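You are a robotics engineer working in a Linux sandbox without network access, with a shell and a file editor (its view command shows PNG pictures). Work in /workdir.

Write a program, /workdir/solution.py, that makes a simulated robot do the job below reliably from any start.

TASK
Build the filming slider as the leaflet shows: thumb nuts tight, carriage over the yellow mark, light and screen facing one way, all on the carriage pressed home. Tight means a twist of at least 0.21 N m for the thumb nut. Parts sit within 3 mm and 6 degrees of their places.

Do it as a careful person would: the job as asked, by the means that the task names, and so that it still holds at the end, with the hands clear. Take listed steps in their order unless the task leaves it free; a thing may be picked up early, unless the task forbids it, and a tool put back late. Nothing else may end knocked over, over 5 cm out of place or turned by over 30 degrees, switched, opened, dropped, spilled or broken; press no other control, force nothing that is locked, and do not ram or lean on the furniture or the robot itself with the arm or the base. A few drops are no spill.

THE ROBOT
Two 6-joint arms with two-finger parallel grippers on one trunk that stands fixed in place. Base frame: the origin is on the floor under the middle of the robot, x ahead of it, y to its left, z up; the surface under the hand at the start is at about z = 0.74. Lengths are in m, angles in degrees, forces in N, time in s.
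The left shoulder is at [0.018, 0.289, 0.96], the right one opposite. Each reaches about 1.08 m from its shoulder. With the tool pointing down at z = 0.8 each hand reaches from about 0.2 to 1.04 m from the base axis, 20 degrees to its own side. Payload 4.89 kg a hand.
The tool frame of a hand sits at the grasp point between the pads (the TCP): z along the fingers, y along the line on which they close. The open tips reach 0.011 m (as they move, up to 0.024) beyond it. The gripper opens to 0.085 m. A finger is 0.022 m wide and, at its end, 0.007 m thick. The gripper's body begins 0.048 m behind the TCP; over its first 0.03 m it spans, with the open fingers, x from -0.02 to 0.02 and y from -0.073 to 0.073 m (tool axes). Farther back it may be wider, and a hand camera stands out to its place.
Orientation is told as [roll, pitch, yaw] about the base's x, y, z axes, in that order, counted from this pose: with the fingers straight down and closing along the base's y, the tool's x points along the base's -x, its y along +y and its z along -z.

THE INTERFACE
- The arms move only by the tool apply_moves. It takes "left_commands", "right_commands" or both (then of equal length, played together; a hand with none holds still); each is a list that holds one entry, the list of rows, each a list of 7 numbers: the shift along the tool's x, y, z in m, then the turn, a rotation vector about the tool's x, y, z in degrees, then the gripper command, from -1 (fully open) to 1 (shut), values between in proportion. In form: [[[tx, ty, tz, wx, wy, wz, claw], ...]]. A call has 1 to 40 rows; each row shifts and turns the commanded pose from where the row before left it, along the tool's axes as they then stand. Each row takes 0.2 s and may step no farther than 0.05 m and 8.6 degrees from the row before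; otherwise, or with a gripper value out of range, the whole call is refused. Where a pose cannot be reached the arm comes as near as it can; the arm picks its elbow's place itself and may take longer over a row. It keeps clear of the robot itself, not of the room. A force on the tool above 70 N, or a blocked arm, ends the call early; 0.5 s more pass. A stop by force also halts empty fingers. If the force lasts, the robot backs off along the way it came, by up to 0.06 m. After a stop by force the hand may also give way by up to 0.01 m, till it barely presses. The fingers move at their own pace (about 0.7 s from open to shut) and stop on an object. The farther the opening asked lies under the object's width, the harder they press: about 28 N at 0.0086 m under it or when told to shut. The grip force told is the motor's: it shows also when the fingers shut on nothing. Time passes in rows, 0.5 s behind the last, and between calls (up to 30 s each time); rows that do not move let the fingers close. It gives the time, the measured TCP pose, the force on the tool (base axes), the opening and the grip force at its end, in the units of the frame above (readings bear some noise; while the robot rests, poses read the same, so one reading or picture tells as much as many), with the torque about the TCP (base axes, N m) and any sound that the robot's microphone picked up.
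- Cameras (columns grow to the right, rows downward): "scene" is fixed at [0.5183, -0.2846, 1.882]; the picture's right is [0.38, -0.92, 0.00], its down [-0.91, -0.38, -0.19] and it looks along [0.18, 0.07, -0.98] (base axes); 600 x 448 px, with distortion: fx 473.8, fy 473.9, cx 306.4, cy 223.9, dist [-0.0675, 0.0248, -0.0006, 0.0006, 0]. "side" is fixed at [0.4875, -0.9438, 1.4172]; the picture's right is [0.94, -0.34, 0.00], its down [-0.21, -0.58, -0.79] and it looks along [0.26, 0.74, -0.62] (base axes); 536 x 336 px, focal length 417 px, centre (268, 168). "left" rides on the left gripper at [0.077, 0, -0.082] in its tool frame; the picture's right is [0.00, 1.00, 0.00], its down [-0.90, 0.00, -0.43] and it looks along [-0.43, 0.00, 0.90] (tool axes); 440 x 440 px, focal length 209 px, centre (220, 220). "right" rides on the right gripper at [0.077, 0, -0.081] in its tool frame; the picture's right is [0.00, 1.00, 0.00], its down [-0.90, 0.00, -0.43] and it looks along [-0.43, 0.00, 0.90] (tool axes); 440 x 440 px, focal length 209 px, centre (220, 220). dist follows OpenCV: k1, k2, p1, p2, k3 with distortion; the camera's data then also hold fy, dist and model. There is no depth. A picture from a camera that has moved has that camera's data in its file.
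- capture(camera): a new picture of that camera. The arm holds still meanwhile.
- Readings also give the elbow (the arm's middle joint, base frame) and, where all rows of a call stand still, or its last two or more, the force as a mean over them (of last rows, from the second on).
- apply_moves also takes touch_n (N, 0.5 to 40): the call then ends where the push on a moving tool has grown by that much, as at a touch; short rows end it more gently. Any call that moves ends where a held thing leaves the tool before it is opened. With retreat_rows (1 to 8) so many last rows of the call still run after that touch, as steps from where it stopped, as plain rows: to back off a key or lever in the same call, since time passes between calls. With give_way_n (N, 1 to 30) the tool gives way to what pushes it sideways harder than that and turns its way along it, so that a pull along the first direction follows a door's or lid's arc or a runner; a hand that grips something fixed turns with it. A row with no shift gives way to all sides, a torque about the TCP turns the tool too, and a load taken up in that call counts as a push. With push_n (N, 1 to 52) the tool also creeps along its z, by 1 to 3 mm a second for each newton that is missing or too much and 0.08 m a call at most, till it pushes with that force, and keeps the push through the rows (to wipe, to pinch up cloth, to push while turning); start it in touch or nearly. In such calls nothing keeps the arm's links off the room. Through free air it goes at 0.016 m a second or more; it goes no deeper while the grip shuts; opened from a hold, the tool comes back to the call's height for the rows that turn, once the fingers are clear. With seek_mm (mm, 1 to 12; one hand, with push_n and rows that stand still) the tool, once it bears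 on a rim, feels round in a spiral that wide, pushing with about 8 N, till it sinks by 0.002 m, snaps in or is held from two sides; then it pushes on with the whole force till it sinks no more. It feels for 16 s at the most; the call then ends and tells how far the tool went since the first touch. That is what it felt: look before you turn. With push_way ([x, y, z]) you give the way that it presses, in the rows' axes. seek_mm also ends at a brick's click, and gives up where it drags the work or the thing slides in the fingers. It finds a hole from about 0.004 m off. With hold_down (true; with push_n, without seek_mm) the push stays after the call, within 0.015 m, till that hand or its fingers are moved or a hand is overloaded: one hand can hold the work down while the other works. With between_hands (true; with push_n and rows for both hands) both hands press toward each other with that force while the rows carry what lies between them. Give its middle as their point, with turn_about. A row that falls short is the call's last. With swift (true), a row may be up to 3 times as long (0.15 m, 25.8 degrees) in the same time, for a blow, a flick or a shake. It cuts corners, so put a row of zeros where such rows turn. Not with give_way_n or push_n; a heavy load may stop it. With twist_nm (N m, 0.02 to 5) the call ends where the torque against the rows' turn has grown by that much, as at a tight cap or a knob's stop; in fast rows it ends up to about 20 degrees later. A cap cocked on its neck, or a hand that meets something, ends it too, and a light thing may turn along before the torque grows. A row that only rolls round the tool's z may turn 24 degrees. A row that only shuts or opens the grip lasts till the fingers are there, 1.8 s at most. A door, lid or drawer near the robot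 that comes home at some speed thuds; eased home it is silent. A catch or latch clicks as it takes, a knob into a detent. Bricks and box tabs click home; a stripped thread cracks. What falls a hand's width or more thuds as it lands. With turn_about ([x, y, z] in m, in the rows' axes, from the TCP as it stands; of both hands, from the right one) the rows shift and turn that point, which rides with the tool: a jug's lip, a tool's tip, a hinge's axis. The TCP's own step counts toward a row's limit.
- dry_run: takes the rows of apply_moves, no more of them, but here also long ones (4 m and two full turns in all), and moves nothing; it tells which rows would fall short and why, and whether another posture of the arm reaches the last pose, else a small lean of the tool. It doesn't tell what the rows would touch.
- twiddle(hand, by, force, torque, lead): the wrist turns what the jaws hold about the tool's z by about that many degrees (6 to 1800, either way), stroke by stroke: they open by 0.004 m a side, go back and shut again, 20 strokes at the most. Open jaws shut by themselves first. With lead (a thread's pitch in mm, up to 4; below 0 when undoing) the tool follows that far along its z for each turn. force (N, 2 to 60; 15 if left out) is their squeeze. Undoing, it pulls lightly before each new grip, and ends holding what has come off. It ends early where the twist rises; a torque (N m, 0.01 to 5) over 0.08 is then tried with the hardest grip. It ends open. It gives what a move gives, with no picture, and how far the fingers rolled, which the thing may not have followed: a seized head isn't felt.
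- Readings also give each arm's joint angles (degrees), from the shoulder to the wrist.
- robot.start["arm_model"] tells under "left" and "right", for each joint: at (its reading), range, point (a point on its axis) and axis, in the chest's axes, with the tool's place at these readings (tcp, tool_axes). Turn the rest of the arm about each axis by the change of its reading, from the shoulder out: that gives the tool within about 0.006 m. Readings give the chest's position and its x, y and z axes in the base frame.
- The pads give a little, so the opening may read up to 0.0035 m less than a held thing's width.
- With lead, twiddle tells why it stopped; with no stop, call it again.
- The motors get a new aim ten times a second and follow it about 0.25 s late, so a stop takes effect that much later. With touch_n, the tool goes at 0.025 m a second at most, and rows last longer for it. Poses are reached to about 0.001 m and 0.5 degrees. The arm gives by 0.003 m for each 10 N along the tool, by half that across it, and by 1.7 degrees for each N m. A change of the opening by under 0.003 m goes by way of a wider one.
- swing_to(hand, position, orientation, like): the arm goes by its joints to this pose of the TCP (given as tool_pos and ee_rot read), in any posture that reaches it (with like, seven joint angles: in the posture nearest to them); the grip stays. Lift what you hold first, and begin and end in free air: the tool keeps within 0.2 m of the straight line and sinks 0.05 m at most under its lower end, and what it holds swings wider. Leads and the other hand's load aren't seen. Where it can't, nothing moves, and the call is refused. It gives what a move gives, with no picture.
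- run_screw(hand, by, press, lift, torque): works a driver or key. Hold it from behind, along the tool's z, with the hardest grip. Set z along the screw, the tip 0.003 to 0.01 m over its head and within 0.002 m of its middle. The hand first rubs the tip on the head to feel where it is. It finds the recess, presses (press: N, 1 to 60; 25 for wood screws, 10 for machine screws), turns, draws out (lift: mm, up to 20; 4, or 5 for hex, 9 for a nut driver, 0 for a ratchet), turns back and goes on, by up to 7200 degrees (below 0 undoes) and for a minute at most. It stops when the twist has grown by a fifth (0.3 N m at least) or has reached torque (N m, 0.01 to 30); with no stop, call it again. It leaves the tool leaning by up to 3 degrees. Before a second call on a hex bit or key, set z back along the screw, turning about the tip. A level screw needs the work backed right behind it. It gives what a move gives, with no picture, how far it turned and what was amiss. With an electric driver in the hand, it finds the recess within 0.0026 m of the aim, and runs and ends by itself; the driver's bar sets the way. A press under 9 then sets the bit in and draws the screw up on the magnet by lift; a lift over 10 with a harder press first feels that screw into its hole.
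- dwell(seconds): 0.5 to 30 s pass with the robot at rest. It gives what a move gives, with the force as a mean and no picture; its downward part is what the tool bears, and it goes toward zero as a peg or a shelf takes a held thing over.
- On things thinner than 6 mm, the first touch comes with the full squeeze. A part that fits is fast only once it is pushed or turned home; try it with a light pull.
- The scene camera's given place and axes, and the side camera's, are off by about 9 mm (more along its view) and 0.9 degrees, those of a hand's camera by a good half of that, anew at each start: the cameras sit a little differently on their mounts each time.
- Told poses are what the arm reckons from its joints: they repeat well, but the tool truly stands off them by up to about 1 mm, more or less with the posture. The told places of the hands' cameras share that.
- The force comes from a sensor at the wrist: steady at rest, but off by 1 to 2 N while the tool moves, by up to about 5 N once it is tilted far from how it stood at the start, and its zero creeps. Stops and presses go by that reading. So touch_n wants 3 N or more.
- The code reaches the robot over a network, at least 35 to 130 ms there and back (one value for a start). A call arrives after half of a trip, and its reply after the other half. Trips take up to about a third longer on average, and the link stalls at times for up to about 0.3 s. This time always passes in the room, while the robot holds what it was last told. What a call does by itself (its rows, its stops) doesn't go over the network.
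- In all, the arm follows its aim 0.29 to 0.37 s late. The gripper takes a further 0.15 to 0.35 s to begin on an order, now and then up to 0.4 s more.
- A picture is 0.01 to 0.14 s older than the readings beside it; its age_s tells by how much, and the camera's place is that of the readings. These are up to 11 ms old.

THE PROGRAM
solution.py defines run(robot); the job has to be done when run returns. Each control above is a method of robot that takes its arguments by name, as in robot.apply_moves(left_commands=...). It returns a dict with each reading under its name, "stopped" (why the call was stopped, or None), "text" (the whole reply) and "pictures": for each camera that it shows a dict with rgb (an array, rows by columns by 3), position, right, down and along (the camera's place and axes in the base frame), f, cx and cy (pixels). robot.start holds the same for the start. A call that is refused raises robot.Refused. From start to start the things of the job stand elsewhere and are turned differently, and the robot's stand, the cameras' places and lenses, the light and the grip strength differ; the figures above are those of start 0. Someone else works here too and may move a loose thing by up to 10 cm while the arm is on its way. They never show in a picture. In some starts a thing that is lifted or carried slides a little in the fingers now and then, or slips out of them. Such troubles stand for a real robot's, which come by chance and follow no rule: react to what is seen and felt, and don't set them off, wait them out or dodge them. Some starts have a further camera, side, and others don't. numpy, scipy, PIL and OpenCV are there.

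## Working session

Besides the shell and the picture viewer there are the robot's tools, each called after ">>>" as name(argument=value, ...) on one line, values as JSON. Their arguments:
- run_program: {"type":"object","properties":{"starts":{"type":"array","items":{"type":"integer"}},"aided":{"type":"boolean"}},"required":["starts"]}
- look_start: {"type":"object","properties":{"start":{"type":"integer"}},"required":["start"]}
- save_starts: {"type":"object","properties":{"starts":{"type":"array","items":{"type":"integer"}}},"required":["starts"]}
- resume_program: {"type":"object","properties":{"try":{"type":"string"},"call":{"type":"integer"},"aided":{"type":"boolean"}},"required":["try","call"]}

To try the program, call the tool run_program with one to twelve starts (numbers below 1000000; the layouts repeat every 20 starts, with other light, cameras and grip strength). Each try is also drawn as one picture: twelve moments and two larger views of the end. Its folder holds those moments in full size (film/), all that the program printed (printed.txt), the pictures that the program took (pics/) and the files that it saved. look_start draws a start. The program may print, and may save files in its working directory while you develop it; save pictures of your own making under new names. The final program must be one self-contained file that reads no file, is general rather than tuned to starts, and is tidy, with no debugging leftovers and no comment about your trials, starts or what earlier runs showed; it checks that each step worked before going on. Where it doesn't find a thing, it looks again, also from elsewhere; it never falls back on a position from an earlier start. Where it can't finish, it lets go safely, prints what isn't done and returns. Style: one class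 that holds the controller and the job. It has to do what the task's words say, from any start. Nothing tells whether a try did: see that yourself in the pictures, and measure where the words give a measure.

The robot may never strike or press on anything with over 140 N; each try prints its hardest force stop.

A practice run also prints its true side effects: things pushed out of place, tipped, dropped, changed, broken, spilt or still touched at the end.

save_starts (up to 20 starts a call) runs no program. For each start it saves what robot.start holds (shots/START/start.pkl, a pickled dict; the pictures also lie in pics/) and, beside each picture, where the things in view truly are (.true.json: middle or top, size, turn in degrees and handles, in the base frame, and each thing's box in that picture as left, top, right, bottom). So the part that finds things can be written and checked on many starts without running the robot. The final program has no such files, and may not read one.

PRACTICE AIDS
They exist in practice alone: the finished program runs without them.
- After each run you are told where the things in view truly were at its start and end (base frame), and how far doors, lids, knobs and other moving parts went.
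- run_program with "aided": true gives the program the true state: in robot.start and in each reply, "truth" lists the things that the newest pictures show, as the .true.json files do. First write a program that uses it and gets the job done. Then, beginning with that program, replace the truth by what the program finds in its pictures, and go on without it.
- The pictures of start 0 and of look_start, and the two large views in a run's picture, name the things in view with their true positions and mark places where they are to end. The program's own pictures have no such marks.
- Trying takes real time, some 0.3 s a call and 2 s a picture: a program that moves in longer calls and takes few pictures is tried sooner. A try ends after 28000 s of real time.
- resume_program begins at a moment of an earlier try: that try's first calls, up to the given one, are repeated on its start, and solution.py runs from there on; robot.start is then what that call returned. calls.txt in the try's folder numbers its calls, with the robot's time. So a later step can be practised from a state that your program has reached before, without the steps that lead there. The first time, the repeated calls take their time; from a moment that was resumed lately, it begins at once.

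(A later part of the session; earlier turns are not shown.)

```bash
cd /workdir && cat src/d_class.py src/z_dev.py
```

```text
# ------------------------------------------------------------------------------------ the job

SIDE = {"left": 1, "right": -1}
FULL_OPENING = 0.085
GAP = 0.011
KIT = ("rail", "rail", "cradle", "phone", "carriage", "bar", "saddle", "saddle", "clamp", "clamp", "riser",
       "windscreen", "light", "microphone", "nut", "nut")
# The leaflet's steps: the part, what it goes on, where on that, and how far it slides on; in millimetres.
STEPS = (("saddle", "bed", (155, 0, 12.2), 48), ("saddle", "bed", (-155, 0, 12.2), 48),
         ("rail", "bed", (0, 28, 24.2), 10), ("rail", "bed", (0, -28, 24.2), 10),
         ("clamp", "bed", (-155, 0, 35), 25.3), ("clamp", "bed", (155, 0, 35), 25.3),
         ("nut", "bed", (-155, 0, 47), 13.3), ("nut", "bed", (155, 0, 47), 13.3),
         ("carriage", "bed", (0, 0, 30.6), 8.6), ("riser", "carriage", (0, 0, 17.9), 11.2),
         ("cradle", "riser", (0, 0, 24.1), 11.4), ("phone", "cradle", (0, 0, 19), 82.5),
         ("bar", "cradle", (0, 0, 92), 9.5), ("light", "bar", (-35, 0, 11), 11.2),
         ("microphone", "bar", (35, 0, 11), 12), ("windscreen", "microphone", (0, 0, 26), 29))
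LATCHING = ("riser", "cradle", "bar", "light", "microphone", "windscreen")
LEANS = (0, -12, 12, -22, 22, -32, 32)


class SliderBuilder:
    """Drives the two arms and builds the slider."""

    def __init__(self, robot):
        self.robot = robot
        self.state = dict(robot.start)
        self.sounds = []
        self.trim = {hand: np.zeros(3) for hand in HANDS}
        self.arms = {hand: self.measure_arm(robot.start, hand) for hand in HANDS}
        self.claw = {hand: -1.0 for hand in HANDS}
        self.mounts = {hand: np.eye(4) for hand in HANDS}
        self.tint = {hand: None for hand in HANDS}
        self.held = {hand: None for hand in HANDS}
        self.table = 0.74
        self.area = None
        self.things = []
        self.lost = [new_thing(name) for name in KIT]
        self.bed = new_thing("bed")
        self.built = [self.bed]

    # ---- readings and plain moves

    def act(self, control, **arguments):
        """Uses one of the robot's controls and keeps its readings."""
        reply = getattr(self.robot, control)(**arguments)
        self.state.update(reply)
        self.sounds += str(reply.get("heard", "")).replace(",", " ").split()
        self.follow()
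        return reply

    def follow(self):
        """Lets held things follow their hands, and notices when one has left the fingers."""
        for hand, held in self.held.items():
            if held:
                held.thing.pose = self.tool(hand) @ held.seat
                if self.opening(hand) < held.width - 0.003 or "left the tool" in (self.state["stopped"] or ""):
                    self.held[hand] = None
                    self.forget(held.thing)
                    raise RuntimeError("the %s slipped out of the fingers" % held.thing.name)

    def forget(self, thing):
        """Marks a thing as one that has to be found again."""
        self.things = [other for other in self.things if other is not thing]
        self.lost.append(thing)

    def tool(self, hand):
        T = np.eye(4)
        T[:3, :3] = Rotation.from_euler("xyz", self.state[hand + "_ee_rot"], degrees=True).as_matrix() * (-1, 1, -1)
        T[:3, 3] = self.state[hand + "_tool_pos"] + self.trim[hand]
        return T

    def opening(self, hand):
        return float(np.clip(self.state[hand + "_grip_width"], 0, FULL_OPENING))

    def rows(self, hand, poses, step):
        """Rows that lead from the present pose through the given ones."""
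        rows, here = [], self.tool(hand)
        for goal in poses:
            turn = untwist(inv(here) @ goal)[3:]
            shift = goal[:3, 3] - here[:3, 3]
            count = int(max(1, np.ceil(norm(shift) / step), np.ceil(norm(turn) / (8.5 * DEG))))
            for k in range(count):
                axes = here[:3, :3] @ twist(np.r_[0, 0, 0, turn * k / count])[:3, :3]
                rows.append([*map(float, np.r_[shift @ axes, turn / DEG] / count), self.claw[hand]])
            here = goal
        return rows

    def still(self, hand, count):
        return [[0.0] * 6 + [self.claw[hand]]] * count

    def play(self, hand, rows, **options):
        """Runs rows and tells why they were stopped, if they were."""
        for first in range(0, len(rows), 40):
            if self.act("apply_moves", **{hand + "_commands": [rows[first:first + 40]]}, **options)["stopped"]:
                break
        return self.state["stopped"]

    def move(self, hand, *poses, step=0.03, rest=0, **options):
        return self.play(hand, self.rows(hand, poses, step) + self.still(hand, rest), **options)

    def set_opening(self, hand, opening):
        self.claw[hand] = float(np.clip(1 - 2 * opening / FULL_OPENING, -1, 1))

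    def grip(self, hand, opening):
        """Brings the fingers to an opening, or as far as they get."""
        self.set_opening(hand, opening)
        self.play(hand, self.still(hand, 2))

    # ---- reach and room

    @staticmethod
    def measure_arm(start, hand):
        """The shoulder's place and the links' lengths, from the arm's model."""
        model = start["arm_model"][hand]
        base, _, _, elbow, wrist, hinge, flange = np.array(model["point"])
        across = np.array(model["axis"][1])
        centre = flange + np.dot(hinge - flange, model["axis"][6]) * np.array(model["axis"][6])

        def length(link):
            return norm(link - across * (link @ across))

        return Record(shoulder=base + start["chest position"], upper=length(elbow - base), fore=length(wrist - elbow),
                      offset=abs((hinge - base) @ across), wrist=norm(centre - hinge),
                      hand=norm(centre - model["tcp"]))

    def posture(self, hand, T):
        """For a tool pose: the reach left, the last joint's angle, and points along wrist and forearm."""
        arm = self.arms[hand]
        centre = T[:3, 3] - arm.hand * T[:3, 2]
        out = centre - arm.shoulder
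        heading = np.arctan2(out[1], out[0]) + SIDE[hand] * np.arcsin(min(arm.offset / norm(out[:2]), 1))
        across = np.array([-np.sin(heading), np.cos(heading), 0])
        ahead = np.cross(T[:3, 2], across)
        ahead /= norm(ahead)
        hinge = centre - arm.wrist * ahead
        wrist = hinge + SIDE[hand] * arm.offset * across
        span = norm(wrist - arm.shoulder)
        along = (wrist - arm.shoulder) / span
        part = (span ** 2 + arm.upper ** 2 - arm.fore ** 2) / (2 * span)
        elbow = arm.shoulder + part * along + np.sqrt(max(arm.upper ** 2 - part ** 2, 0)) * np.cross(along, across)
        roll = np.arccos(np.clip(-T[:3, 0] @ ahead, -1, 1)) / DEG
        links = np.vstack([np.linspace(centre, hinge, 3), np.linspace(hinge, wrist, 3), np.linspace(wrist, elbow, 7)])
        return Record(spare=arm.upper + arm.fore - span, roll=roll, links=links, heading=heading / DEG)

    def reaches(self, hand, T, spare=0.008):
        posture = self.posture(hand, T)
        return posture.spare > spare and posture.roll < 155

    def drawn_in(self, hand, T):
        """T, brought toward the shoulder till the arm reaches it."""
        inward = (self.arms[hand].shoulder - T[:3, 3])[:2]
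        for _ in range(80):
            if self.posture(hand, T).spare > 0.008:
                break
            T = shifted(T, *(0.005 * inward / norm(inward)))
        return T

    def clear(self, hand, T, opening, margin, skip=(), load=None):
        """Whether hand, wrist and load keep the margin from all known things but those to skip."""
        links = self.posture(hand, T).links
        bodies = [(gripper_shape(2 * int(np.ceil(opening / 0.002))), T, 0), (HAND_BODY, T, 0.005)]
        if load:
            bodies.append((load.thing.shape, T @ load.seat, 0))
        for thing in self.things:
            if any(thing is other for other in skip) or (load and thing is load.thing):
                continue
            room = margin + (0.008 if thing.name in ("leaflet", "prop") else 0)
            if any(touching(shape, at, thing.shape, thing.pose, room + more) for shape, at, more in bodies):
                return False
            local = carry(inv(thing.pose), links)[:, None]
            if norm(local - np.clip(local, *thing.shape.bounds), axis=2).min() < 0.068 + room:
                return False
        return True

    def crossing(self, hand, start, goal):
        """Poses between two, turning the wrist the way that its joint allows."""
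        ends = []
        for T in (start, goal):
            yaw, *slant = hand_angles(T)
            heading = self.posture(hand, T).heading
            ends.append(np.r_[T[:3, 3], heading + wrap(yaw - heading), slant])
        change = ends[1] - ends[0]
        count = int(np.ceil(max(norm(change[:3]) / 0.02, norm(change[3:]) / 4.1, 0.1)))
        return [hand_pose(q[:3], *q[3:]) for q in np.linspace(*ends, count + 1)]

    def route(self, hand, goal):
        """Three clear legs to the goal: up, across and down."""
        start, load = self.tool(hand), self.held[hand]
        opening = max(self.opening(hand), FULL_OPENING * (1 - self.claw[hand]) / 2)
        lowest = max(start[2, 3], goal[2, 3])
        for margin in (0.022, 0.008):
            for height in lowest + np.arange(0, 0.32, 0.02):
                up, over = (self.drawn_in(hand, shifted(T, z=height - T[2, 3])) for T in (start, goal))
                legs = [self.crossing(hand, *ends) for ends in ((start, up), (up, over), (over, goal))]
                if all(self.clear(hand, T, opening, room, load=load)
                       for leg, room in zip((legs[1], legs[0][2:], legs[2][:-1]), (margin, 0, 0)) for T in leg):
                    return legs
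        raise RuntimeError("no clear way for the %s hand" % hand)

    def travel(self, hand, goal):
        """Takes a hand through free air to a pose, with the other one out of its way."""
        other = HANDS[hand == "left"]
        if norm(self.tool(other)[:3, 3] - self.home(other)[:3, 3]) > 0.03:
            self.fly(other, self.home(other))
        self.fly(hand, goal)

    def home(self, hand):
        return hand_pose([0.42, 0.66 * SIDE[hand], self.table + 0.3])

    def fly(self, hand, goal):
        poses = []
        for leg in self.route(hand, goal):
            if norm(untwist(inv(leg[0]) @ leg[-1])) > 0.002:
                poses += leg[2:-1:2] + [leg[-1]] * 2
        stop = self.move(hand, *poses, goal, step=0.045)
        if stop:
            raise RuntimeError("the %s arm was stopped on its way: %s" % (hand, stop))
        error = untwist(inv(self.tool(hand)) @ goal)
        if norm(error[:3]) > 0.01 or norm(error[3:]) > 3 * DEG:
            raise RuntimeError("the %s arm did not get there" % hand)

    # ---- looking

    def look(self, hand):
        """A picture from a hand's camera, with all that is needed to measure in it."""
        picture = self.act("capture", camera=hand)["pictures"][hand]
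        told = np.eye(4)
        told[:3, :3] = Rotation.from_matrix(np.array([picture[k] for k in ("right", "down", "along")]).T).as_matrix()
        told[:3, 3] = picture["position"]
        self.trim[hand] = self.trim[hand] + told[:3, 3] - carry(self.tool(hand), CAMERA_AT)
        self.follow()
        rgb = np.asarray(picture["rgb"])
        view = Record(hand=hand, told=told, camera=told @ self.mounts[hand], rgb=rgb, channels=edge_channels(rgb),
                      f=picture["f"], centre=np.array([picture["cx"], picture["cy"]]) - 0.5,
                      tool=self.tool(hand), gripper=gripper_shape(round(self.opening(hand) / MM)))
        view.open = ~grow(silhouette(view, view.gripper, view.tool), 6)
        tint = tints(rgb)
        table = table_tint(tint, view.open)
        if table is not None:
            self.tint[hand] = table
        if self.tint[hand] is None:
            raise RuntimeError("the %s camera does not show the table" % hand)
        view.colours = colour_maps(tint - self.tint[hand])
        return view

    def viewpoint(self, hand, target, distance, yaw, lean=0):
        """A pose that the hand can take to see a point from about that distance and side."""
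        for further in (0, 0.04, 0.08, 0.14):
            for turn, more in ((0, 0), (0, 12), (0, 24), (0.5, 12), (0.5, 24), (1, 24), (1, 36), (1, 48)):
                heading = self.posture(hand, hand_pose(target)).heading
                T = hand_pose([0, 0, 0], yaw + turn * wrap(heading - yaw), lean + more)
                T = shifted(T, *(target - carry(T, CAMERA_AT + (distance + further) * SIGHT)))
                if self.reaches(hand, T) and self.clear(hand, T, FULL_OPENING, 0.022):
                    return T
        raise RuntimeError("the %s hand cannot look there" % hand)

    def look_at(self, hand, target, distance, yaw, lean=0):
        self.set_opening(hand, FULL_OPENING)
        self.travel(hand, self.viewpoint(hand, np.asarray(target), distance, yaw, lean))
        return self.look(hand)

    def rating(self, views, thing):
        """How well the views that show the thing's place bear it out."""
        total = weight = 0
        for view in views:
            colour, share = colour_match(view, thing, self.things)
            if share > 0.4:
                total += share * max(colour, 0) * edge_match(view, thing, self.things)[0]
                weight += share
        return total / (weight + 0.3)

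    def settle(self, views, thing, kick=0.0):
        """Fits a thing that lies on a level surface, also from poses that far off."""
        turn = kick / thing.shape.radius
        kicks = [s * np.array([x, y, 0, 0, 0, z]) for s in SIDES if kick
                 for x, y, z in ((kick, 0, 0), (0, kick, 0), (0, 0, turn), (0, kick / 2, turn), (0, kick / 2, -turn))]
        return best_fit(views, thing, self.things, kicks, (5, 5, 0), (0, 0, 6 if thing.period else 0))

    def recognise(self, views, thing, rests=None):
        """Looks for a thing anywhere in the views, puts it at its best pose and gives its rating."""
        rests = rests or [pose(z=self.table + HOLDER_HEIGHT.get(thing.name, 0))]
        others = [other for other in self.things if other is not thing]
        found = [pair for view in views for rest in rests for pair in candidates(view, thing, rest, others)]
        best, tried = (0.0, thing.pose), []
        for _, T in sorted(found, key=lambda pair: -pair[0]):
            apart = [untwist(inv(earlier) @ T) for earlier in tried]
            if len(tried) >= 8 or any(norm(d[:3]) + thing.shape.radius * norm(d[3:]) < 0.004 for d in apart):
                continue
            tried.append(T)
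            for flip in (0, 180) if thing.period == 360 else (0,):
                middle = pose(*carry(T, thing.shape.middle))
                thing.pose = middle @ pose(yaw=flip) @ inv(middle) @ T
                self.settle(views, thing)
                best = max(best, (self.rating(views, thing), thing.pose), key=lambda pair: pair[0])
        thing.pose = best[1]
        if not best[0]:
            return 0.0
        self.settle(views, thing, 0.005)
        return self.rating(views, thing)



def _fmt(a):
    if isinstance(a, np.ndarray) and a.shape == (6,):
        return "[%.2f %.2f %.2f | %.2f %.2f %.2f]" % (*(a[:3] * 1000), *(a[3:] / DEG))
    if isinstance(a, (float, np.floating)):
        return "%.4g" % a
    if isinstance(a, (tuple, list, np.ndarray)):
        return "(" + " ".join(_fmt(x) for x in a) + ")"
    return str(a)


class Dev(SliderBuilder):
    def __init__(self, robot):
        import pickle, base64
        saved = pickle.loads(base64.b64decode(RESUME)) if RESUME and "arm_model" not in robot.start or RESUME and robot.start["clock"] > 1 else None
        if saved:
            robot.start["arm_model"] = saved["arm_model"]
        super().__init__(robot)
        self.arm_model = robot.start["arm_model"]
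        self.states = {}
        self.logf = open("log.txt", "w")
        self.calls = 0
        self.pending = []
        self.record = []
        if saved:
            self.lost = []
            self.__dict__.update(saved)
            self.things += self.lost
            for t in self.things:
                t.shape = KINDS[t.name].shape
            for t, step in zip(self.built[1:], STEPS):
                t.place[2, 3] = step[2][2] * MM
            self.things = self.things[:len(self.things) - len(self.lost)]
            self.resumed = True

    def checkpoint(self):
        import pickle
        if STOP is not None and len(self.built) > STOP:
            raise KeyboardInterrupt
        every = self.things + self.lost + [self.bed]
        shapes = [t.shape for t in every]
        for t in every:
            t.shape = None
        keep = {k: v for k, v in self.__dict__.items() if k not in ("robot", "state", "logf", "pending", "record", "states")}
        self.states[self.calls] = pickle.dumps(keep)
        for t, shape in zip(every, shapes):
            t.shape = shape
        self.note("CHECKPOINT", self.calls)

    def note(self, *a):
        self.logf.write(" ".join(_fmt(x) for x in a) + "\n")
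        self.logf.flush()

    def flush(self):
        for n, v in self.pending:
            self.record.append(dict(n=n, hand=v.hand, told=v.told, camera=v.camera, tool=v.tool, f=v.f, centre=v.centre,
                                    opening=v.opening, held=v.held,
                                    things=[(t.name, t.pose.copy()) for t in self.things if t.pose is not None]))
        self.pending = []

    def act(self, control, **arguments):
        self.flush()
        self.calls += 1
        try:
            return super().act(control, **arguments)
        finally:
            self.logcall(control, arguments)

    def logcall(self, control, arguments):
        s = self.state
        if control == "capture":
            self.note("   #%d" % self.calls, "look", arguments["camera"], "HEARD" if "heard" in s["text"] else "")
            return
        hand = arguments.get("hand") or ("left" if "left_commands" in arguments else "right")
        rows = arguments.get(hand + "_commands", [[]])[0]
        extra = {k: v for k, v in arguments.items() if not k.endswith("_commands") and k not in ("hand", "push_way")}
        self.note("   #%d" % self.calls, "%.1f" % s["clock"], control[:5], hand[0], len(rows), extra or "", s[hand + "_tool_pos"], "F",
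                  s[hand + "_contact_force"], "T", s[hand + "_torque"], "w", s[hand + "_grip_width"], s[hand + "_finger_force"],
                  (s["stopped"] or "")[:150 if control != "apply_moves" else 70])
        odd = ""
        lines = [l for l in s["text"].split("\n") if not l.startswith(("left", "right", "chest", "clock", "stopped in row", "hardest"))]
        if odd or lines:
            self.note("      >", odd, lines)

    def look(self, hand):
        v = super().look(hand)
        v.opening = self.opening(hand)
        v.held = self.held[hand].thing.name if self.held[hand] else None
        self.pending.append((self.calls, v))
        return v


def run(robot):
    import pickle, traceback, time
    b = Dev(robot)
    t0 = time.process_time()
    try:
        b.build()
    except (Exception, KeyboardInterrupt):
        print(traceback.format_exc()[-300:])
        b.note(traceback.format_exc())
    finally:
        b.flush()
        print("built", len(b.built) - 1, "calls", b.calls, "cpu %.0f" % (time.process_time() - t0), b.sounds)
        pickle.dump(dict(views=b.record, mounts=b.mounts, table=b.table, states=b.states), open("record.pkl", "wb"))
```

>>> resume_program(try="017_start6", call=30)

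```text
start 6: the program ran to its end; ended at 150 s after 50 calls; force stops 0; side effects: none; picture: runs/018_start6/film.png
truly, at the start (base frame, m): slider bed middle [0.62, -0.058, 0.77], turned -91.0 degrees; rail saddle middle [0.522, 0.172, 0.75], turned 84.0 degrees; carbon rail middle [0.469, -0.071, 0.751], turned -95.0 degrees; rail clamp middle [0.496, -0.303, 0.746], turned 124.0 degrees; rail saddle middle [0.558, 0.267, 0.75], turned -5.0 degrees; carbon rail middle [0.509, -0.075, 0.751], turned -95.0 degrees; rail clamp middle [0.52, -0.414, 0.746], turned 157.0 degrees; slider carriage middle [0.701, 0.234, 0.755], turned -174.0 degrees; phone middle [0.763, -0.308, 0.779], turned -68.0 degrees; thumb nut middle [0.689, 0.332, 0.748], turned -147.0 degrees; thumb nut middle [0.541, -0.542, 0.748], turned 154.0 degrees; riser block middle [0.488, 0.325, 0.758], turned -117.0 degrees; phone cradle middle [0.668, -0.412, 0.791], turned -101.0 degrees; top bar middle [0.762, -0.056, 0.751], turned -115.0 degrees; mini light panel middle [0.765, 0.135, 0.766], turned -10.0 degrees; microphone middle [0.584, 0.388, 0.768], turned -7.0 degrees
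truly, at the end (base frame, m): slider bed middle [0.62, -0.058, 0.77], turned -91.0 degrees; rail saddle middle [0.617, -0.212, 0.763], turned 89.0 degrees; carbon rail middle [0.469, -0.071, 0.751], turned -95.0 degrees; rail clamp middle [0.496, -0.303, 0.746], turned 124.0 degrees; rail saddle middle [0.624, 0.096, 0.763], turned -91.0 degrees; carbon rail middle [0.509, -0.075, 0.751], turned -95.0 degrees; rail clamp middle [0.52, -0.414, 0.746], turned 157.0 degrees; slider carriage middle [0.701, 0.234, 0.755], turned -174.0 degrees; phone middle [0.763, -0.308, 0.779], turned -68.0 degrees; thumb nut middle [0.689, 0.332, 0.748], turned -147.0 degrees; thumb nut middle [0.541, -0.542, 0.748], turned 154.0 degrees; riser block middle [0.488, 0.325, 0.758], turned -117.0 degrees; phone cradle middle [0.668, -0.412, 0.791], turned -101.0 degrees; top bar middle [0.762, -0.056, 0.751], turned -115.0 degrees; mini light panel middle [0.765, 0.135, 0.766], turned -10.0 degrees; microphone middle [0.584, 0.388, 0.768], turned -7.0 degrees
Traceback (most recent call last):
  File "solution.py", line 1590, in run
    b.build()
    ~~~~~~~^^
  File "solution.py", line 1484, in build
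    self.checkpoint()
    ~~~~~~~~~~~~~~~^^
  File "solution.py", line 1531, in checkpoint
    raise KeyboardInterrupt
KeyboardInterrupt

built 2 calls 80 cpu 4 []
```

```bash
cd /workdir && cat src/e_job.py
```

```text
    # ---- knowing where things are

    def survey(self):
        """Finds the bed, calibrates both cameras on it, and finds the leaflet and the parts."""
        self.things = []
        for ahead, aside in ((0.62, 0.24), (0.74, 0.28), (0.5, 0.3)):
            for hand in HANDS:
                self.fly(hand, hand_pose([ahead, aside * SIDE[hand] - 0.07, self.table + 0.33]))
            far = [self.look(hand) for hand in HANDS]
            rating, self.bed.pose = max([(self.find_bed([view]), self.bed.pose) for view in far],
                                        key=lambda pair: pair[0])
            self.note("bed rating", rating)
            if rating > 0.05:
                break
        else:
            raise RuntimeError("the slider bed was not found")
        self.things, near = [self.bed], []
        for hand in HANDS:
            far += self.overview(hand)
            for distance, yaw, lean in ((0.25, -90 * SIDE[hand], 0), (0.24, 0, 20), (0.22, 90 * SIDE[hand], 0)):
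                end = carry(self.bed.pose, [-0.13 * SIDE[hand], 0, 0.012])
                near.append(self.look_at(hand, end, distance, yaw, lean))
        self.calibrate(far, near)
        leaflet = new_thing("leaflet", leaflet_pose(far, self.bed)[1] @ LEAFLET_SLOPE)
        self.settle(far, leaflet)
        self.things += [leaflet, new_thing("prop", leaflet.pose @ inv(LEAFLET_SLOPE))]
        self.lost = [new_thing(name) for name in KIT]
        self.take_stock(far + near)
        rails, (phone,) = self.loose("rail"), self.loose("phone")
        self.things.append(new_thing("rack", pose(*(rails[0].pose + rails[1].pose)[:2, 3] / 2, self.table,
                                                  yaw_of(rails[0].pose))))
        self.things.append(new_thing("stand", pose(*phone.pose[:2, 3], self.table, yaw_of(phone.pose))))
        self.area = cv2.convexHull(np.float32([thing.pose[:2, 3] for thing in self.things if thing.name in KIT]))

    def overview(self, hand):
        """Views of the hand's half of the table."""
        s = SIDE[hand]
        return [self.look_at(hand, self.bed.pose[:3, 3] + offset, distance, yaw, lean)
                for offset, distance, yaw, lean in (((-0.08, 0.33 * s, 0), 0.33, 40 * s, 0),
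                                                    ((0.14, 0.3 * s, 0), 0.37, -20 * s, 0),
                                                    ((0.1, 0.05 * s, 0), 0.42, -10 * s, 12))]

    def find_bed(self, views):
        """Looks for the bed anywhere in the views; its y is to point away from the robot."""
        rating = self.recognise(views, self.bed)
        if rating:
            self.bed.pose = pose(*self.bed.pose[:3, 3], wrap(yaw_of(self.bed.pose) + 90, 180) - 90)
        return rating

    def calibrate(self, far, near):
        """Finds how the cameras sit on the hands, and the table's height."""
        for hand in HANDS:
            self.mounts[hand] = rough_mount([view for view in far + near if view.hand == hand])
        for view in far + near:
            view.camera = view.told @ self.mounts[view.hand]
            view.open = ~grow(silhouette(view, view.gripper, view.tool), 5)
        self.find_bed(far[:2])
        fit_mounts(far, self.bed, self.mounts, (6, 5, 4, 3, 3))
        fit_mounts(far + near, self.bed, self.mounts, (5, 4, 3, 3, 2, 2, 2) * 2)
        self.table = self.bed.pose[2, 3]
        self.note("calibrated", [edge_match(view, self.bed, [])[0] for view in far + near])
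        if min(agreement([view for view in near if view.hand == hand], self.bed, []) for hand in HANDS) < 0.5:
            raise RuntimeError("the cameras could not be calibrated")

    def take_stock(self, views):
        """Finds all things whose place is not known; for those that the views do not show, looks again."""
        for thing in sorted(self.lost, key=lambda thing: KIT.index(thing.name)):
            last = thing.pose
            rating = self.recognise(views, thing)
            self.note("found", thing.name, rating)
            if rating < 0.3:
                views = views + self.search_views(last)
                rating = self.recognise(views, thing)
                self.note("found again", thing.name, rating)
            if rating < 0.3:
                thing.pose = last
                raise RuntimeError("the %s was not found" % thing.name)
            self.lost = [other for other in self.lost if other is not thing]
            self.things.append(thing)
            if thing.name in PALE_SIDE:
                self.note("facing", facing(views, thing, self.things))
                if facing(views, thing, self.things) < 0:
                    thing.pose = thing.pose @ pose(yaw=180)

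    def search_views(self, last):
        """Views from all round the place where a thing last was, or farther out if it was never seen."""
        if last is None:
            return [self.look_at(hand, self.bed.pose[:3, 3] + (x, 0.45 * SIDE[hand], 0), 0.4, 60 * SIDE[hand])
                    for hand in HANDS for x in (-0.12, 0.15)]
        spot = np.r_[last[:2, 3], self.table + 0.02]
        hand = HANDS[int(spot[1] < 0)]
        heading = self.posture(hand, hand_pose(spot)).heading
        return [self.look_at(hand, spot, 0.26, heading + yaw, lean) for yaw, lean in ((-110, 0), (0, 15), (110, 0))]

    def review(self):
        """Looks over the whole table again, and finds what has moved."""
        views = [view for hand in HANDS for view in self.overview(hand)]
        self.restack()
        fit(views, self.built, self.things, (4, 4, 0), (0, 0, 2), self.bed.pose)
        self.note("review bed", agreement(views, self.bed, self.things))
        if agreement(views, self.bed, self.things) < 0.4:
            everything, self.things = self.things, [thing for thing in self.things if not thing.support]
            self.find_bed(views)
            self.things = everything
        self.restack()
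        for thing in [thing for thing in self.things if thing.name in KIT and not thing.support]:
            self.settle(views, thing)
            self.note("review", thing.name, self.rating(views, thing))
            if self.rating(views, thing) < 0.3:
                self.forget(thing)
        self.take_stock(views)

    def loose(self, name):
        return [thing for thing in self.things if thing.name == name and not thing.support]

    def restack(self):
        """Puts the slider's parts, as known, back on their places on the level bed."""
        self.bed.pose = pose(*self.bed.pose[:2, 3], self.table, yaw_of(self.bed.pose))
        for thing in self.built[1:]:
            thing.pose = thing.support.pose @ thing.place

    def part(self, name):
        return next((thing for thing in self.built if thing.name == name), None)

    def gauge(self, view, support):
        """Fits the slider as a whole, then what rides on the rails, then the support alone."""
        self.restack()
        before = self.bed.pose
        fit([view], self.built, self.things, (2, 2, 0.6), (0.1, 0.1, 0.7), self.bed.pose)
        self.note("bed", untwist(inv(before) @ self.bed.pose), edge_match(view, self.bed, self.things))
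        carriage = self.part("carriage")
        if carriage:
            tower = [thing for thing in self.built[1:] if thing is carriage or thing.support is not self.bed]
            fit([view], tower, self.things, (3, 0.4, 0.3), (0.3, 0.2, 0.4), carriage.pose)
            carriage.place[0, 3] = (inv(self.bed.pose) @ carriage.pose)[0, 3]
            self.note("tower", untwist(inv(self.bed.pose) @ carriage.pose))
        if support.support:
            before = support.pose
            fit([view], [support], self.things, (0.5, 0.5, 0.2), (0.2, 0.2, 0.6), support.pose, (3, 2, 2))
            self.note("support", untwist(inv(before) @ support.pose), edge_match(view, support, self.things))
        shares, counts = np.transpose([edge_match(view, thing, self.things) for thing in self.built])
        self.note("gauge", shares @ counts / counts.sum())
        if shares @ counts < 0.45 * counts.sum():
            raise RuntimeError("the slider is not where it was")

    # ---- choosing a hand and a grip

    @staticmethod
    def grasps(thing, grips, leans):
        """Ways to hold a thing: the tool's pose in the thing's frame, the width there, and a cost.

        Those with the same key differ only by a turn after which the thing looks the same.
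        """
        for rank, grip in enumerate(grips):
            for flip in (0, 180) if thing.period == 360 or grip.x or grip.y else (0,):
                for lean in leans:
                    height = grip.tip + 0.011 * abs(np.sin((grip.lean + lean) * DEG))
                    tips = pose(grip.x, grip.y, 0, grip.yaw + flip) @ hand_pose([-grip.aside, 0, height], 0,
                                                                                grip.lean + lean)
                    for turn in range(0, 360, thing.period or 20):
                        yield Record(pose=pose(yaw=turn) @ tips @ pose(z=-fingertip(grip.width)), width=grip.width,
                                     key=(rank, flip, lean), cost=abs(lean) / 2 + 1.5 * rank)

    def strain(self, hand, thing, at, grasp, rise):
        """How awkward it is to hold the thing at a pose and to rise from there; infinite if it cannot be done."""
        T = at @ grasp.pose
        _, lean, cant = hand_angles(T)
        if abs(lean) > 62 or abs(cant) > 35 or not (self.reaches(hand, T) and self.reaches(hand, shifted(T, z=rise))):
            return np.inf
        corners = np.vstack(HAND_BODY.hulls + gripper_shape(round(grasp.width / MM)).hulls)
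        if carry(T, corners)[:, 2].min() < self.table + 0.001 or touching(HAND_BODY, T, thing.shape, at, 0.012):
            return np.inf
        way = [shifted(T, z=z) for z in np.linspace(0, rise, 4)]
        if not all(self.clear(hand, step, grasp.width + GAP, 0.001, [thing]) for step in way):
            return np.inf
        posture = self.posture(hand, way[-1])
        cramped = not self.clear(hand, T, grasp.width + GAP, 0.007, [thing])
        return 5 * cramped + (posture.roll / 70) ** 2 + 8 * ramp(posture.spare, 0.08, 0) + abs(posture.heading) / 30

    def holds(self, thing, at, grasps, rise=None, among=None):
        """For each hand and key, the easiest grasp on the thing at a pose, with its cost."""
        best = {}
        for grasp in grasps:
            for hand in HANDS:
                if among is None or (hand, grasp.key) in among:
                    cost = grasp.cost + self.strain(hand, thing, at, grasp, rise or thing.shape.high[2] + 0.02)
                    if cost < best.get((hand, grasp.key), (np.inf,))[0]:
                        best[hand, grasp.key] = cost, grasp
        return best

    @staticmethod
    def plan(thing, taking, leaving):
        """The best of the holds that serve at both ends of a way, or None."""
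        plans = [Record(thing=thing, hand=key[0], grasp=leaving[key][1], cost=cost + leaving[key][0],
                        turn=grasp.pose @ inv(leaving[key][1].pose))
                 for key, (cost, grasp) in taking.items() if key in leaving]
        return min(plans, key=lambda plan: plan.cost, default=None)

    def free_places(self, thing, near):
        """Upright poses on the bare table for a thing, those closest to a point first."""
        corners = self.area[:, 0]
        spots = np.mgrid[corners[:, 0].min():corners[:, 0].max():0.03, corners[:, 1].min():corners[:, 1].max():0.03]
        for spot in sorted(spots.reshape(2, -1).T, key=lambda spot: norm(spot - near[:2])):
            if cv2.pointPolygonTest(self.area, tuple(map(float, spot)), False) > 0:
                for yaw in range(0, thing.period or 1, 45):
                    at = pose(*spot, self.table, yaw)
                    if not any(touching(thing.shape, at, other.shape, other.pose, 0.018)
                               for other in self.things if other is not thing):
                        yield at

    def stop_over(self, thing, near, suits):
        """Takes a thing to a free place on the table that suits, and tells whether there was a way to."""
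        k = KINDS[thing.name]
        grasps = list(self.grasps(thing, [*k.grips, *k.spare], LEANS + (-6, 6, -45, 45)))
        taking = self.holds(thing, thing.pose, grasps)
        for at in self.free_places(thing, near) if taking else ():
            plan = suits(at) and self.plan(thing, taking, self.holds(thing, at, grasps, among=taking))
            if plan:
                self.note("RELAY", thing.name, plan.hand, hand_angles(at @ plan.grasp.pose), plan.grasp.key, at[:2, 3], yaw_of(at))
                self.pick(plan)
                self.put_down(plan.hand, at)
                return True
        return False

    def make_room(self):
        """Moves the parts that the slider would keep the hands from once it has grown tall."""
        tower = new_thing("tower", self.bed.pose)

        def handy(thing, at):
            self.things.append(tower)
            holds = self.holds(thing, at, self.grasps(thing, KINDS[thing.name].grips, LEANS))
            self.things.pop()
            return bool(holds)

        for name in ("bar", "light", "microphone", "windscreen"):
            for thing in self.loose(name):
                if not handy(thing, thing.pose):
                    self.stop_over(thing, carry(self.bed.pose, [0, -0.15, 0]), partial(handy, thing))

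    def fitting_plan(self, name, goal, rise):
        """A plan that takes a loose part of that name to the goal; moves it or a neighbour first if need be."""
        things = self.loose(name)
        grasps = list(self.grasps(things[0], KINDS[name].grips, LEANS[:1] if name == "nut" else LEANS))

        def direct(thing, at, limit=np.inf):
            plan = tilt_of(at) < 1 and self.plan(thing, self.holds(thing, at, grasps, among=leaving), leaving)
            return plan if plan and plan.cost < limit else None

        for _ in range(4):
            leaving = self.holds(things[0], goal, grasps, rise)
            plans = [direct(thing, thing.pose) for thing in things]
            if any(plans):
                return min(filter(None, plans), key=lambda plan: plan.cost)
            least = 2 * min((cost for cost, _ in leaving.values()), default=0)
            moves = [(thing, (thing.pose + goal)[:3, 3] / 2, partial(direct, thing, limit=least + more))
                     for more in (6, 25) for thing in things if leaving]
            spot = (things[0].pose if leaving else goal)[:3, 3]
            moves += [(other, other.pose[:3, 3], lambda at: norm(at[:3, 3] - spot) > 0.2)
                      for other in sorted(self.things, key=lambda other: norm(other.pose[:3, 3] - spot))
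                      if other.name in KIT and other.name not in (name, *HOLDER_HEIGHT) and not other.support
                      and norm(other.pose[:3, 3] - spot) < 0.17]
            if not any(self.stop_over(*move) for move in moves):
                break
        raise RuntimeError("no hand can take the %s to its place" % name)

    # ---- taking a part

    def sight(self, view, thing):
        """Fits a loose thing's pose in a view."""
        self.settle([view], thing, 0.004)
        self.note("sight", thing.name, self.rating([view], thing), edge_match(view, thing, self.things))
        if self.rating([view], thing) < 0.15:
            raise RuntimeError("the %s is not where it was" % thing.name)

    def pick(self, plan):
        """Takes a thing from the table and lifts it."""
        hand, thing, grasp = plan.hand, plan.thing, plan.grasp
        thing.pose = thing.pose @ plan.turn

        def above(height):
            return shifted(thing.pose @ grasp.pose, z=height)

        if thing.name == "rail" or thing.name in PALE_SIDE:
            heading = self.posture(hand, above(0)).heading
            view = self.look_at(hand, carry(thing.pose, thing.shape.middle), 0.28,
                                heading + wrap(yaw_of(thing.pose) + 90 - heading, 180))
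            self.sight(view, thing)
            if thing.name in PALE_SIDE:
                self.note("facing", facing([view], thing, self.things))
                if facing([view], thing, self.things) < -0.25:
                    thing.pose = thing.pose @ pose(yaw=180)
                    raise RuntimeError("the %s faces the other way" % thing.name)
        over = thing.shape.high[2] - carry(grasp.pose, [0, 0, fingertip(grasp.width)])[2] + 0.012
        self.set_opening(hand, FULL_OPENING)
        self.travel(hand, self.drawn_in(hand, above(over + 0.06)))
        self.sight(self.look(hand), thing)
        self.set_opening(hand, grasp.width + GAP)
        self.move(hand, above(over), step=0.015, rest=2)
        self.sight(self.look(hand), thing)
        self.move(hand, above(over - 0.005))
        if self.move(hand, above(0), step=0.005, touch_n=7):
            raise RuntimeError("the fingers met something beside the %s" % thing.name)
        self.move(hand, above(0))
        self.grip(hand, grasp.width - 0.005 if thing.name == "windscreen" else 0)
        if not -0.004 < self.opening(hand) - grasp.width < 0.003:
            raise RuntimeError("the fingers did not close on the %s" % thing.name)
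        before = thing.pose
        thing.pose = shifted(thing.pose, *(-self.tool(hand)[:3, 1] * (inv(self.tool(hand)) @ above(0))[1, 3]))
        view = self.look(hand)
        self.settle([view], thing)
        self.note("match", edge_match(view, thing, self.things))
        self.note("grasped", self.opening(hand), untwist(inv(before) @ thing.pose), untwist(inv(self.tool(hand) @ inv(grasp.pose)) @ thing.pose))
        self.held[hand] = Record(thing=thing, seat=inv(self.tool(hand)) @ thing.pose, grasp=grasp, origin=thing.pose,
                                 width=self.opening(hand), trace=traced(view, thing, self.things))
        if self.move(hand, shifted(self.tool(hand), z=0.035), step=0.008):
            raise RuntimeError("the %s did not come up" % thing.name)

    def check_hold(self, hand, view):
        """Finds whether the held part sits as it was taken, has sunk in the fingers, or has also turned."""
        held, tool = self.held[hand], self.tool(hand)
        others = [thing for thing in self.things if thing is not held.thing]
        pads = hand_pose(carry(tool, [0, 0, fingertip(held.grasp.width) - 0.005]), hand_angles(tool)[0])
        sunk = [np.r_[0, 0, z * MM, 0, 0, 0] for z in (2, 4, 6, 9)]
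        turned = [np.r_[x * MM, 0, z * MM, 0, tilt * DEG, 0] for z in (0, 3, 6)
                  for x, tilt in ((-3, 0), (3, 0), (0, -4), (0, 4), (0, -10), (0, 10))]
        best = (-1, None)
        for kicks, shift, turn, doubt in (([], 0.1, 0.1, 0), (sunk, (0.15, 0.15, 3), 0.15, 0.12),
                                          (turned, (2, 0.3, 3), (0.3, 3, 0.3), 0.25)):
            trace = Record(shape=held.trace, pose=tool @ held.seat)
            score = best_fit([view], trace, others, kicks, shift, turn, pads, (3, 3, 2, 2))
            self.note("hold", score, untwist(inv(pads) @ trace.pose @ inv(held.seat) @ inv(tool) @ pads))
            if score - doubt > best[0]:
                best = (score - doubt, trace.pose)
                if doubt:
                    self.note("SLID", doubt)
            if score > 0.8:
                break
        held.seat = inv(tool) @ best[1]
        self.follow()

    def let_go(self, hand):
        """Opens the fingers and rises clear of what they held."""
        held, self.held[hand] = self.held[hand], None
        self.grip(hand, held.grasp.width + GAP)
        self.move(hand, shifted(self.tool(hand), z=held.thing.shape.high[2] + 0.012), step=0.01)
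        self.set_opening(hand, FULL_OPENING)
        self.travel(hand, self.drawn_in(hand, shifted(self.tool(hand), z=0.04)))

    def put_down(self, hand, at):
        """Sets the held thing down on the table, by touch."""
        held = self.held[hand]
        self.travel(hand, self.drawn_in(hand, shifted(at @ inv(held.seat), z=0.05)))
        self.check_hold(hand, self.look(hand))
        self.move(hand, shifted(at @ inv(held.seat), z=0.025), step=0.005, rest=2)
        self.move(hand, shifted(at @ inv(held.seat), z=0.02), step=0.003, rest=1)
        self.sink(hand, 0.026, 0.001, 4)
        self.let_go(hand)
        held.thing.pose = at

    # ---- putting a part on

    def sink(self, hand, depth, step, force):
        """Lowers the hand by the depth, or till it pushes with the force."""
        return self.move(hand, shifted(self.tool(hand), z=-depth), step=step, touch_n=force)

    def push(self, hand):
        return self.state[hand + "_contact_force"][2]

    def line_up(self, hand, support, place, height):
        """Looks at the held part and its support, and brings the part just over the height above its place."""
        held = self.held[hand]

        def above(gap):
            return shifted(support.pose @ place @ inv(held.seat), z=height + gap)

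        for gap in (0.018, 0.008):
            if self.tool(hand)[2, 3] > above(gap)[2, 3] or gap < 0.01:
                self.move(hand, above(gap), step=0.005, rest=2)
                view = self.look(hand)
                self.check_hold(hand, view)
                self.gauge(view, support)
                self.note("hover", untwist(inv(support.pose @ place) @ held.thing.pose))
        for gap in (0.005, 0.004, 0.003, 0.002):
            step = untwist(inv(self.tool(hand)) @ above(gap))
            gain = 1 if norm(step[:2]) > 0.0015 else 0.6
            self.move(hand, self.tool(hand) @ twist(step * (gain, gain, 1, 0.6, 0.6, 0.6)), step=0.002, rest=1)
            self.note("near", untwist(inv(support.pose @ place) @ held.thing.pose))
            if norm((inv(support.pose @ place) @ held.thing.pose)[:2, 3]) < 0.0004:
                break

    def bear_down(self, hand, limit, idle, home):
        """Steps down till the part is home or bears the limit."""
        for _ in range(14):
            if home() or self.push(hand) - idle > limit:
                break
            self.move(hand, shifted(self.tool(hand), z=-limit / 12000), rest=2)

    def feel_round(self, hand):
        """Searches in a small spiral, pushing lightly, for the way down; tells whether the hand sank."""
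        height = self.tool(hand)[2, 3]
        self.play(hand, self.still(hand, 3), push_n=9, seek_mm=3, push_way=[float(-c) for c in self.tool(hand)[2, :3]])
        return height - self.tool(hand)[2, 3] > 0.0015

    def put_on(self, hand, support, place, travel):
        """Brings the held part over its place and slides it home by touch; where it catches, tries anew."""
        held = self.held[hand]
        thing = held.thing

        def left():
            return (inv(support.pose @ place) @ thing.pose)[2, 3]

        def home():
            if thing.name in LATCHING:
                return "snap" in self.sounds[heard:]
            return self.push(hand) - idle > 1.5 and left() < (0.009 if thing.name == "nut" else 0.002)

        self.travel(hand, self.drawn_in(hand, shifted(support.pose @ place @ inv(held.seat), z=travel + 0.03)))
        height, sturdy = travel, support is self.bed
        for attempt in range(4):
            self.line_up(hand, support, place, height)
            idle, heard = self.push(hand), len(self.sounds)
            for _ in range(3):
                if left() < 0.025 or not self.sink(hand, left() - 0.008, 0.0015, 4):
                    if left() > 0.002:
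                        self.sink(hand, left() - 0.0015, 0.0005, 3.5)
                self.note("down", untwist(inv(support.pose @ place) @ thing.pose), self.sounds[heard:])
                self.bear_down(hand, 10 if sturdy else 5.5 + attempt, idle, home)
                self.note("pressed", home(), self.push(hand) - idle, untwist(inv(support.pose @ place) @ thing.pose), self.sounds[heard:])
                if home() or not (sturdy or attempt) or not self.feel_round(hand) or home():
                    break
            self.note("felt", home(), self.push(hand) - idle, untwist(inv(support.pose @ place) @ thing.pose), self.sounds[heard:])
            if home():
                return
            height = float(np.clip(left(), 0, travel))
            self.move(hand, shifted(self.tool(hand), z=0.008), step=0.002)
        self.move(hand, shifted(self.tool(hand), z=travel + 0.01 - left()), step=0.004)
        raise RuntimeError("the %s does not go on" % thing.name)

    def tighten(self, hand):
        """Turns the held nut down its stud till it is tight."""
        held, self.held[hand] = self.held[hand], None
        for _ in range(7):
            self.act("twiddle", hand=hand, by=1800, force=15, torque=0.3, lead=1.0)
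            if self.state["stopped"]:
                break
        self.held[hand] = held
        return self.state["stopped"]

    def inspect(self, hand, thing, support, place):
        """Checks in a picture that a part sits in its place, and counts it as built if it does."""
        thing.support, thing.place = support, place.copy()
        self.built.append(thing)
        view = self.look(hand)
        self.gauge(view, support)
        fit([view], [thing], self.things, 2, 2, thing.pose)
        error = untwist(inv(support.pose @ place) @ thing.pose)
        self.note("placed", thing.name, error, edge_match(view, thing, self.things))
        if norm(error[:3]) > 0.003 or norm(error[3:]) > 5 * DEG or edge_match(view, thing, self.things)[0] < 0.45:
            thing.support = None
            self.built.pop()
            self.forget(thing)
            raise RuntimeError("the %s does not sit in its place" % thing.name)
        self.restack()

    def take_step(self, name, under, at, travel):
        """Does one step of the leaflet."""
        support, place, travel = self.part(under), pose(*MM * np.array(at)), travel * MM
        if name == "cradle":
            self.make_room()
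        plan = self.fitting_plan(name, support.pose @ place, travel + 0.02)
        hand = plan.hand
        self.note("STEP", name, hand, hand_angles(plan.thing.pose @ plan.turn @ plan.grasp.pose), plan.cost)
        self.pick(plan)
        self.put_on(hand, support, place, travel)
        if name == "nut":
            self.note("tight", self.tighten(hand))
        self.let_go(hand)
        self.inspect(hand, plan.thing, support, place)

    # ---- the whole job

    def free_hands(self):
        """Puts back what the hands hold, and takes them up from the table."""
        for hand in HANDS:
            if self.held[hand]:
                self.put_down(hand, self.held[hand].origin)
            elif self.tool(hand)[2, 3] < self.table + 0.28:
                if self.opening(hand) < 0.08:
                    self.grip(hand, self.opening(hand) + GAP)
                self.move(hand, self.drawn_in(hand, shifted(self.tool(hand), z=0.07)), step=0.015)
            self.grip(hand, FULL_OPENING)

    def persist(self, work, *arguments):
        """Does a piece of work; after a mishap, frees the hands, looks round and tries again."""
        for attempt in range(3):
            try:
                if attempt:
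                    self.free_hands()
                    if self.area is not None:
                        self.review()
                return work(*arguments)
            except (RuntimeError, self.robot.Refused) as mishap:
                print("Mishap:", mishap)
                self.note("MISHAP", mishap)
                self.checkpoint()
        raise RuntimeError("gave up")

    def regrip(self, thing):
        """Takes hold of a built part where it should be and presses it lightly."""
        carriage = self.part("carriage")
        goal = pose(*(self.bed.pose[:3, 0] * -carriage.place[0, 3])) @ thing.pose
        best = (np.inf, None, None)
        for hand in HANDS:
            for grasp in self.grasps(thing, [pinch(90, 50, 3, 5, 50)], (0, 8)):
                T = goal @ grasp.pose
                way = [T @ pose(z=-back) for back in (0, 0.03, 0.06)]
                if all(self.reaches(hand, step) and self.clear(hand, step, grasp.width + 0.016, 0.001, [thing]) for step in way):
                    best = min(best, (grasp.cost + self.posture(hand, T).roll / 10, hand, grasp), key=lambda each: each[0])
        _, hand, grasp = best
        self.note("REGRIP", best[0], hand, hand_angles(goal @ grasp.pose), grasp.width)
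        self.set_opening(hand, FULL_OPENING)
        self.travel(hand, goal @ grasp.pose @ pose(z=-0.08))
        self.gauge(self.look(hand), thing)
        goal = pose(*(self.bed.pose[:3, 0] * -carriage.place[0, 3])) @ thing.pose
        self.set_opening(hand, grasp.width + 0.016)
        self.move(hand, goal @ grasp.pose @ pose(z=-0.04), step=0.01, rest=2)
        self.move(hand, goal @ grasp.pose, step=0.004, touch_n=6)
        self.move(hand, goal @ grasp.pose)
        self.look(hand)
        self.grip(hand, 0)
        self.note("regripped", self.sounds[-2:])
        self.grip(hand, grasp.width + 0.016)
        self.move(hand, self.tool(hand) @ pose(z=-0.08), step=0.01)
        self.gauge(self.look(hand), thing)

    def build(self):
        if not self.things:
            self.persist(self.survey)
        for step in STEPS[len(self.built) - 1:]:
            self.checkpoint()
            self.persist(self.take_step, *step)
        self.checkpoint()
        self.regrip(self.part("riser"))
        for hand in HANDS:
            self.fly(hand, self.home(hand))
```

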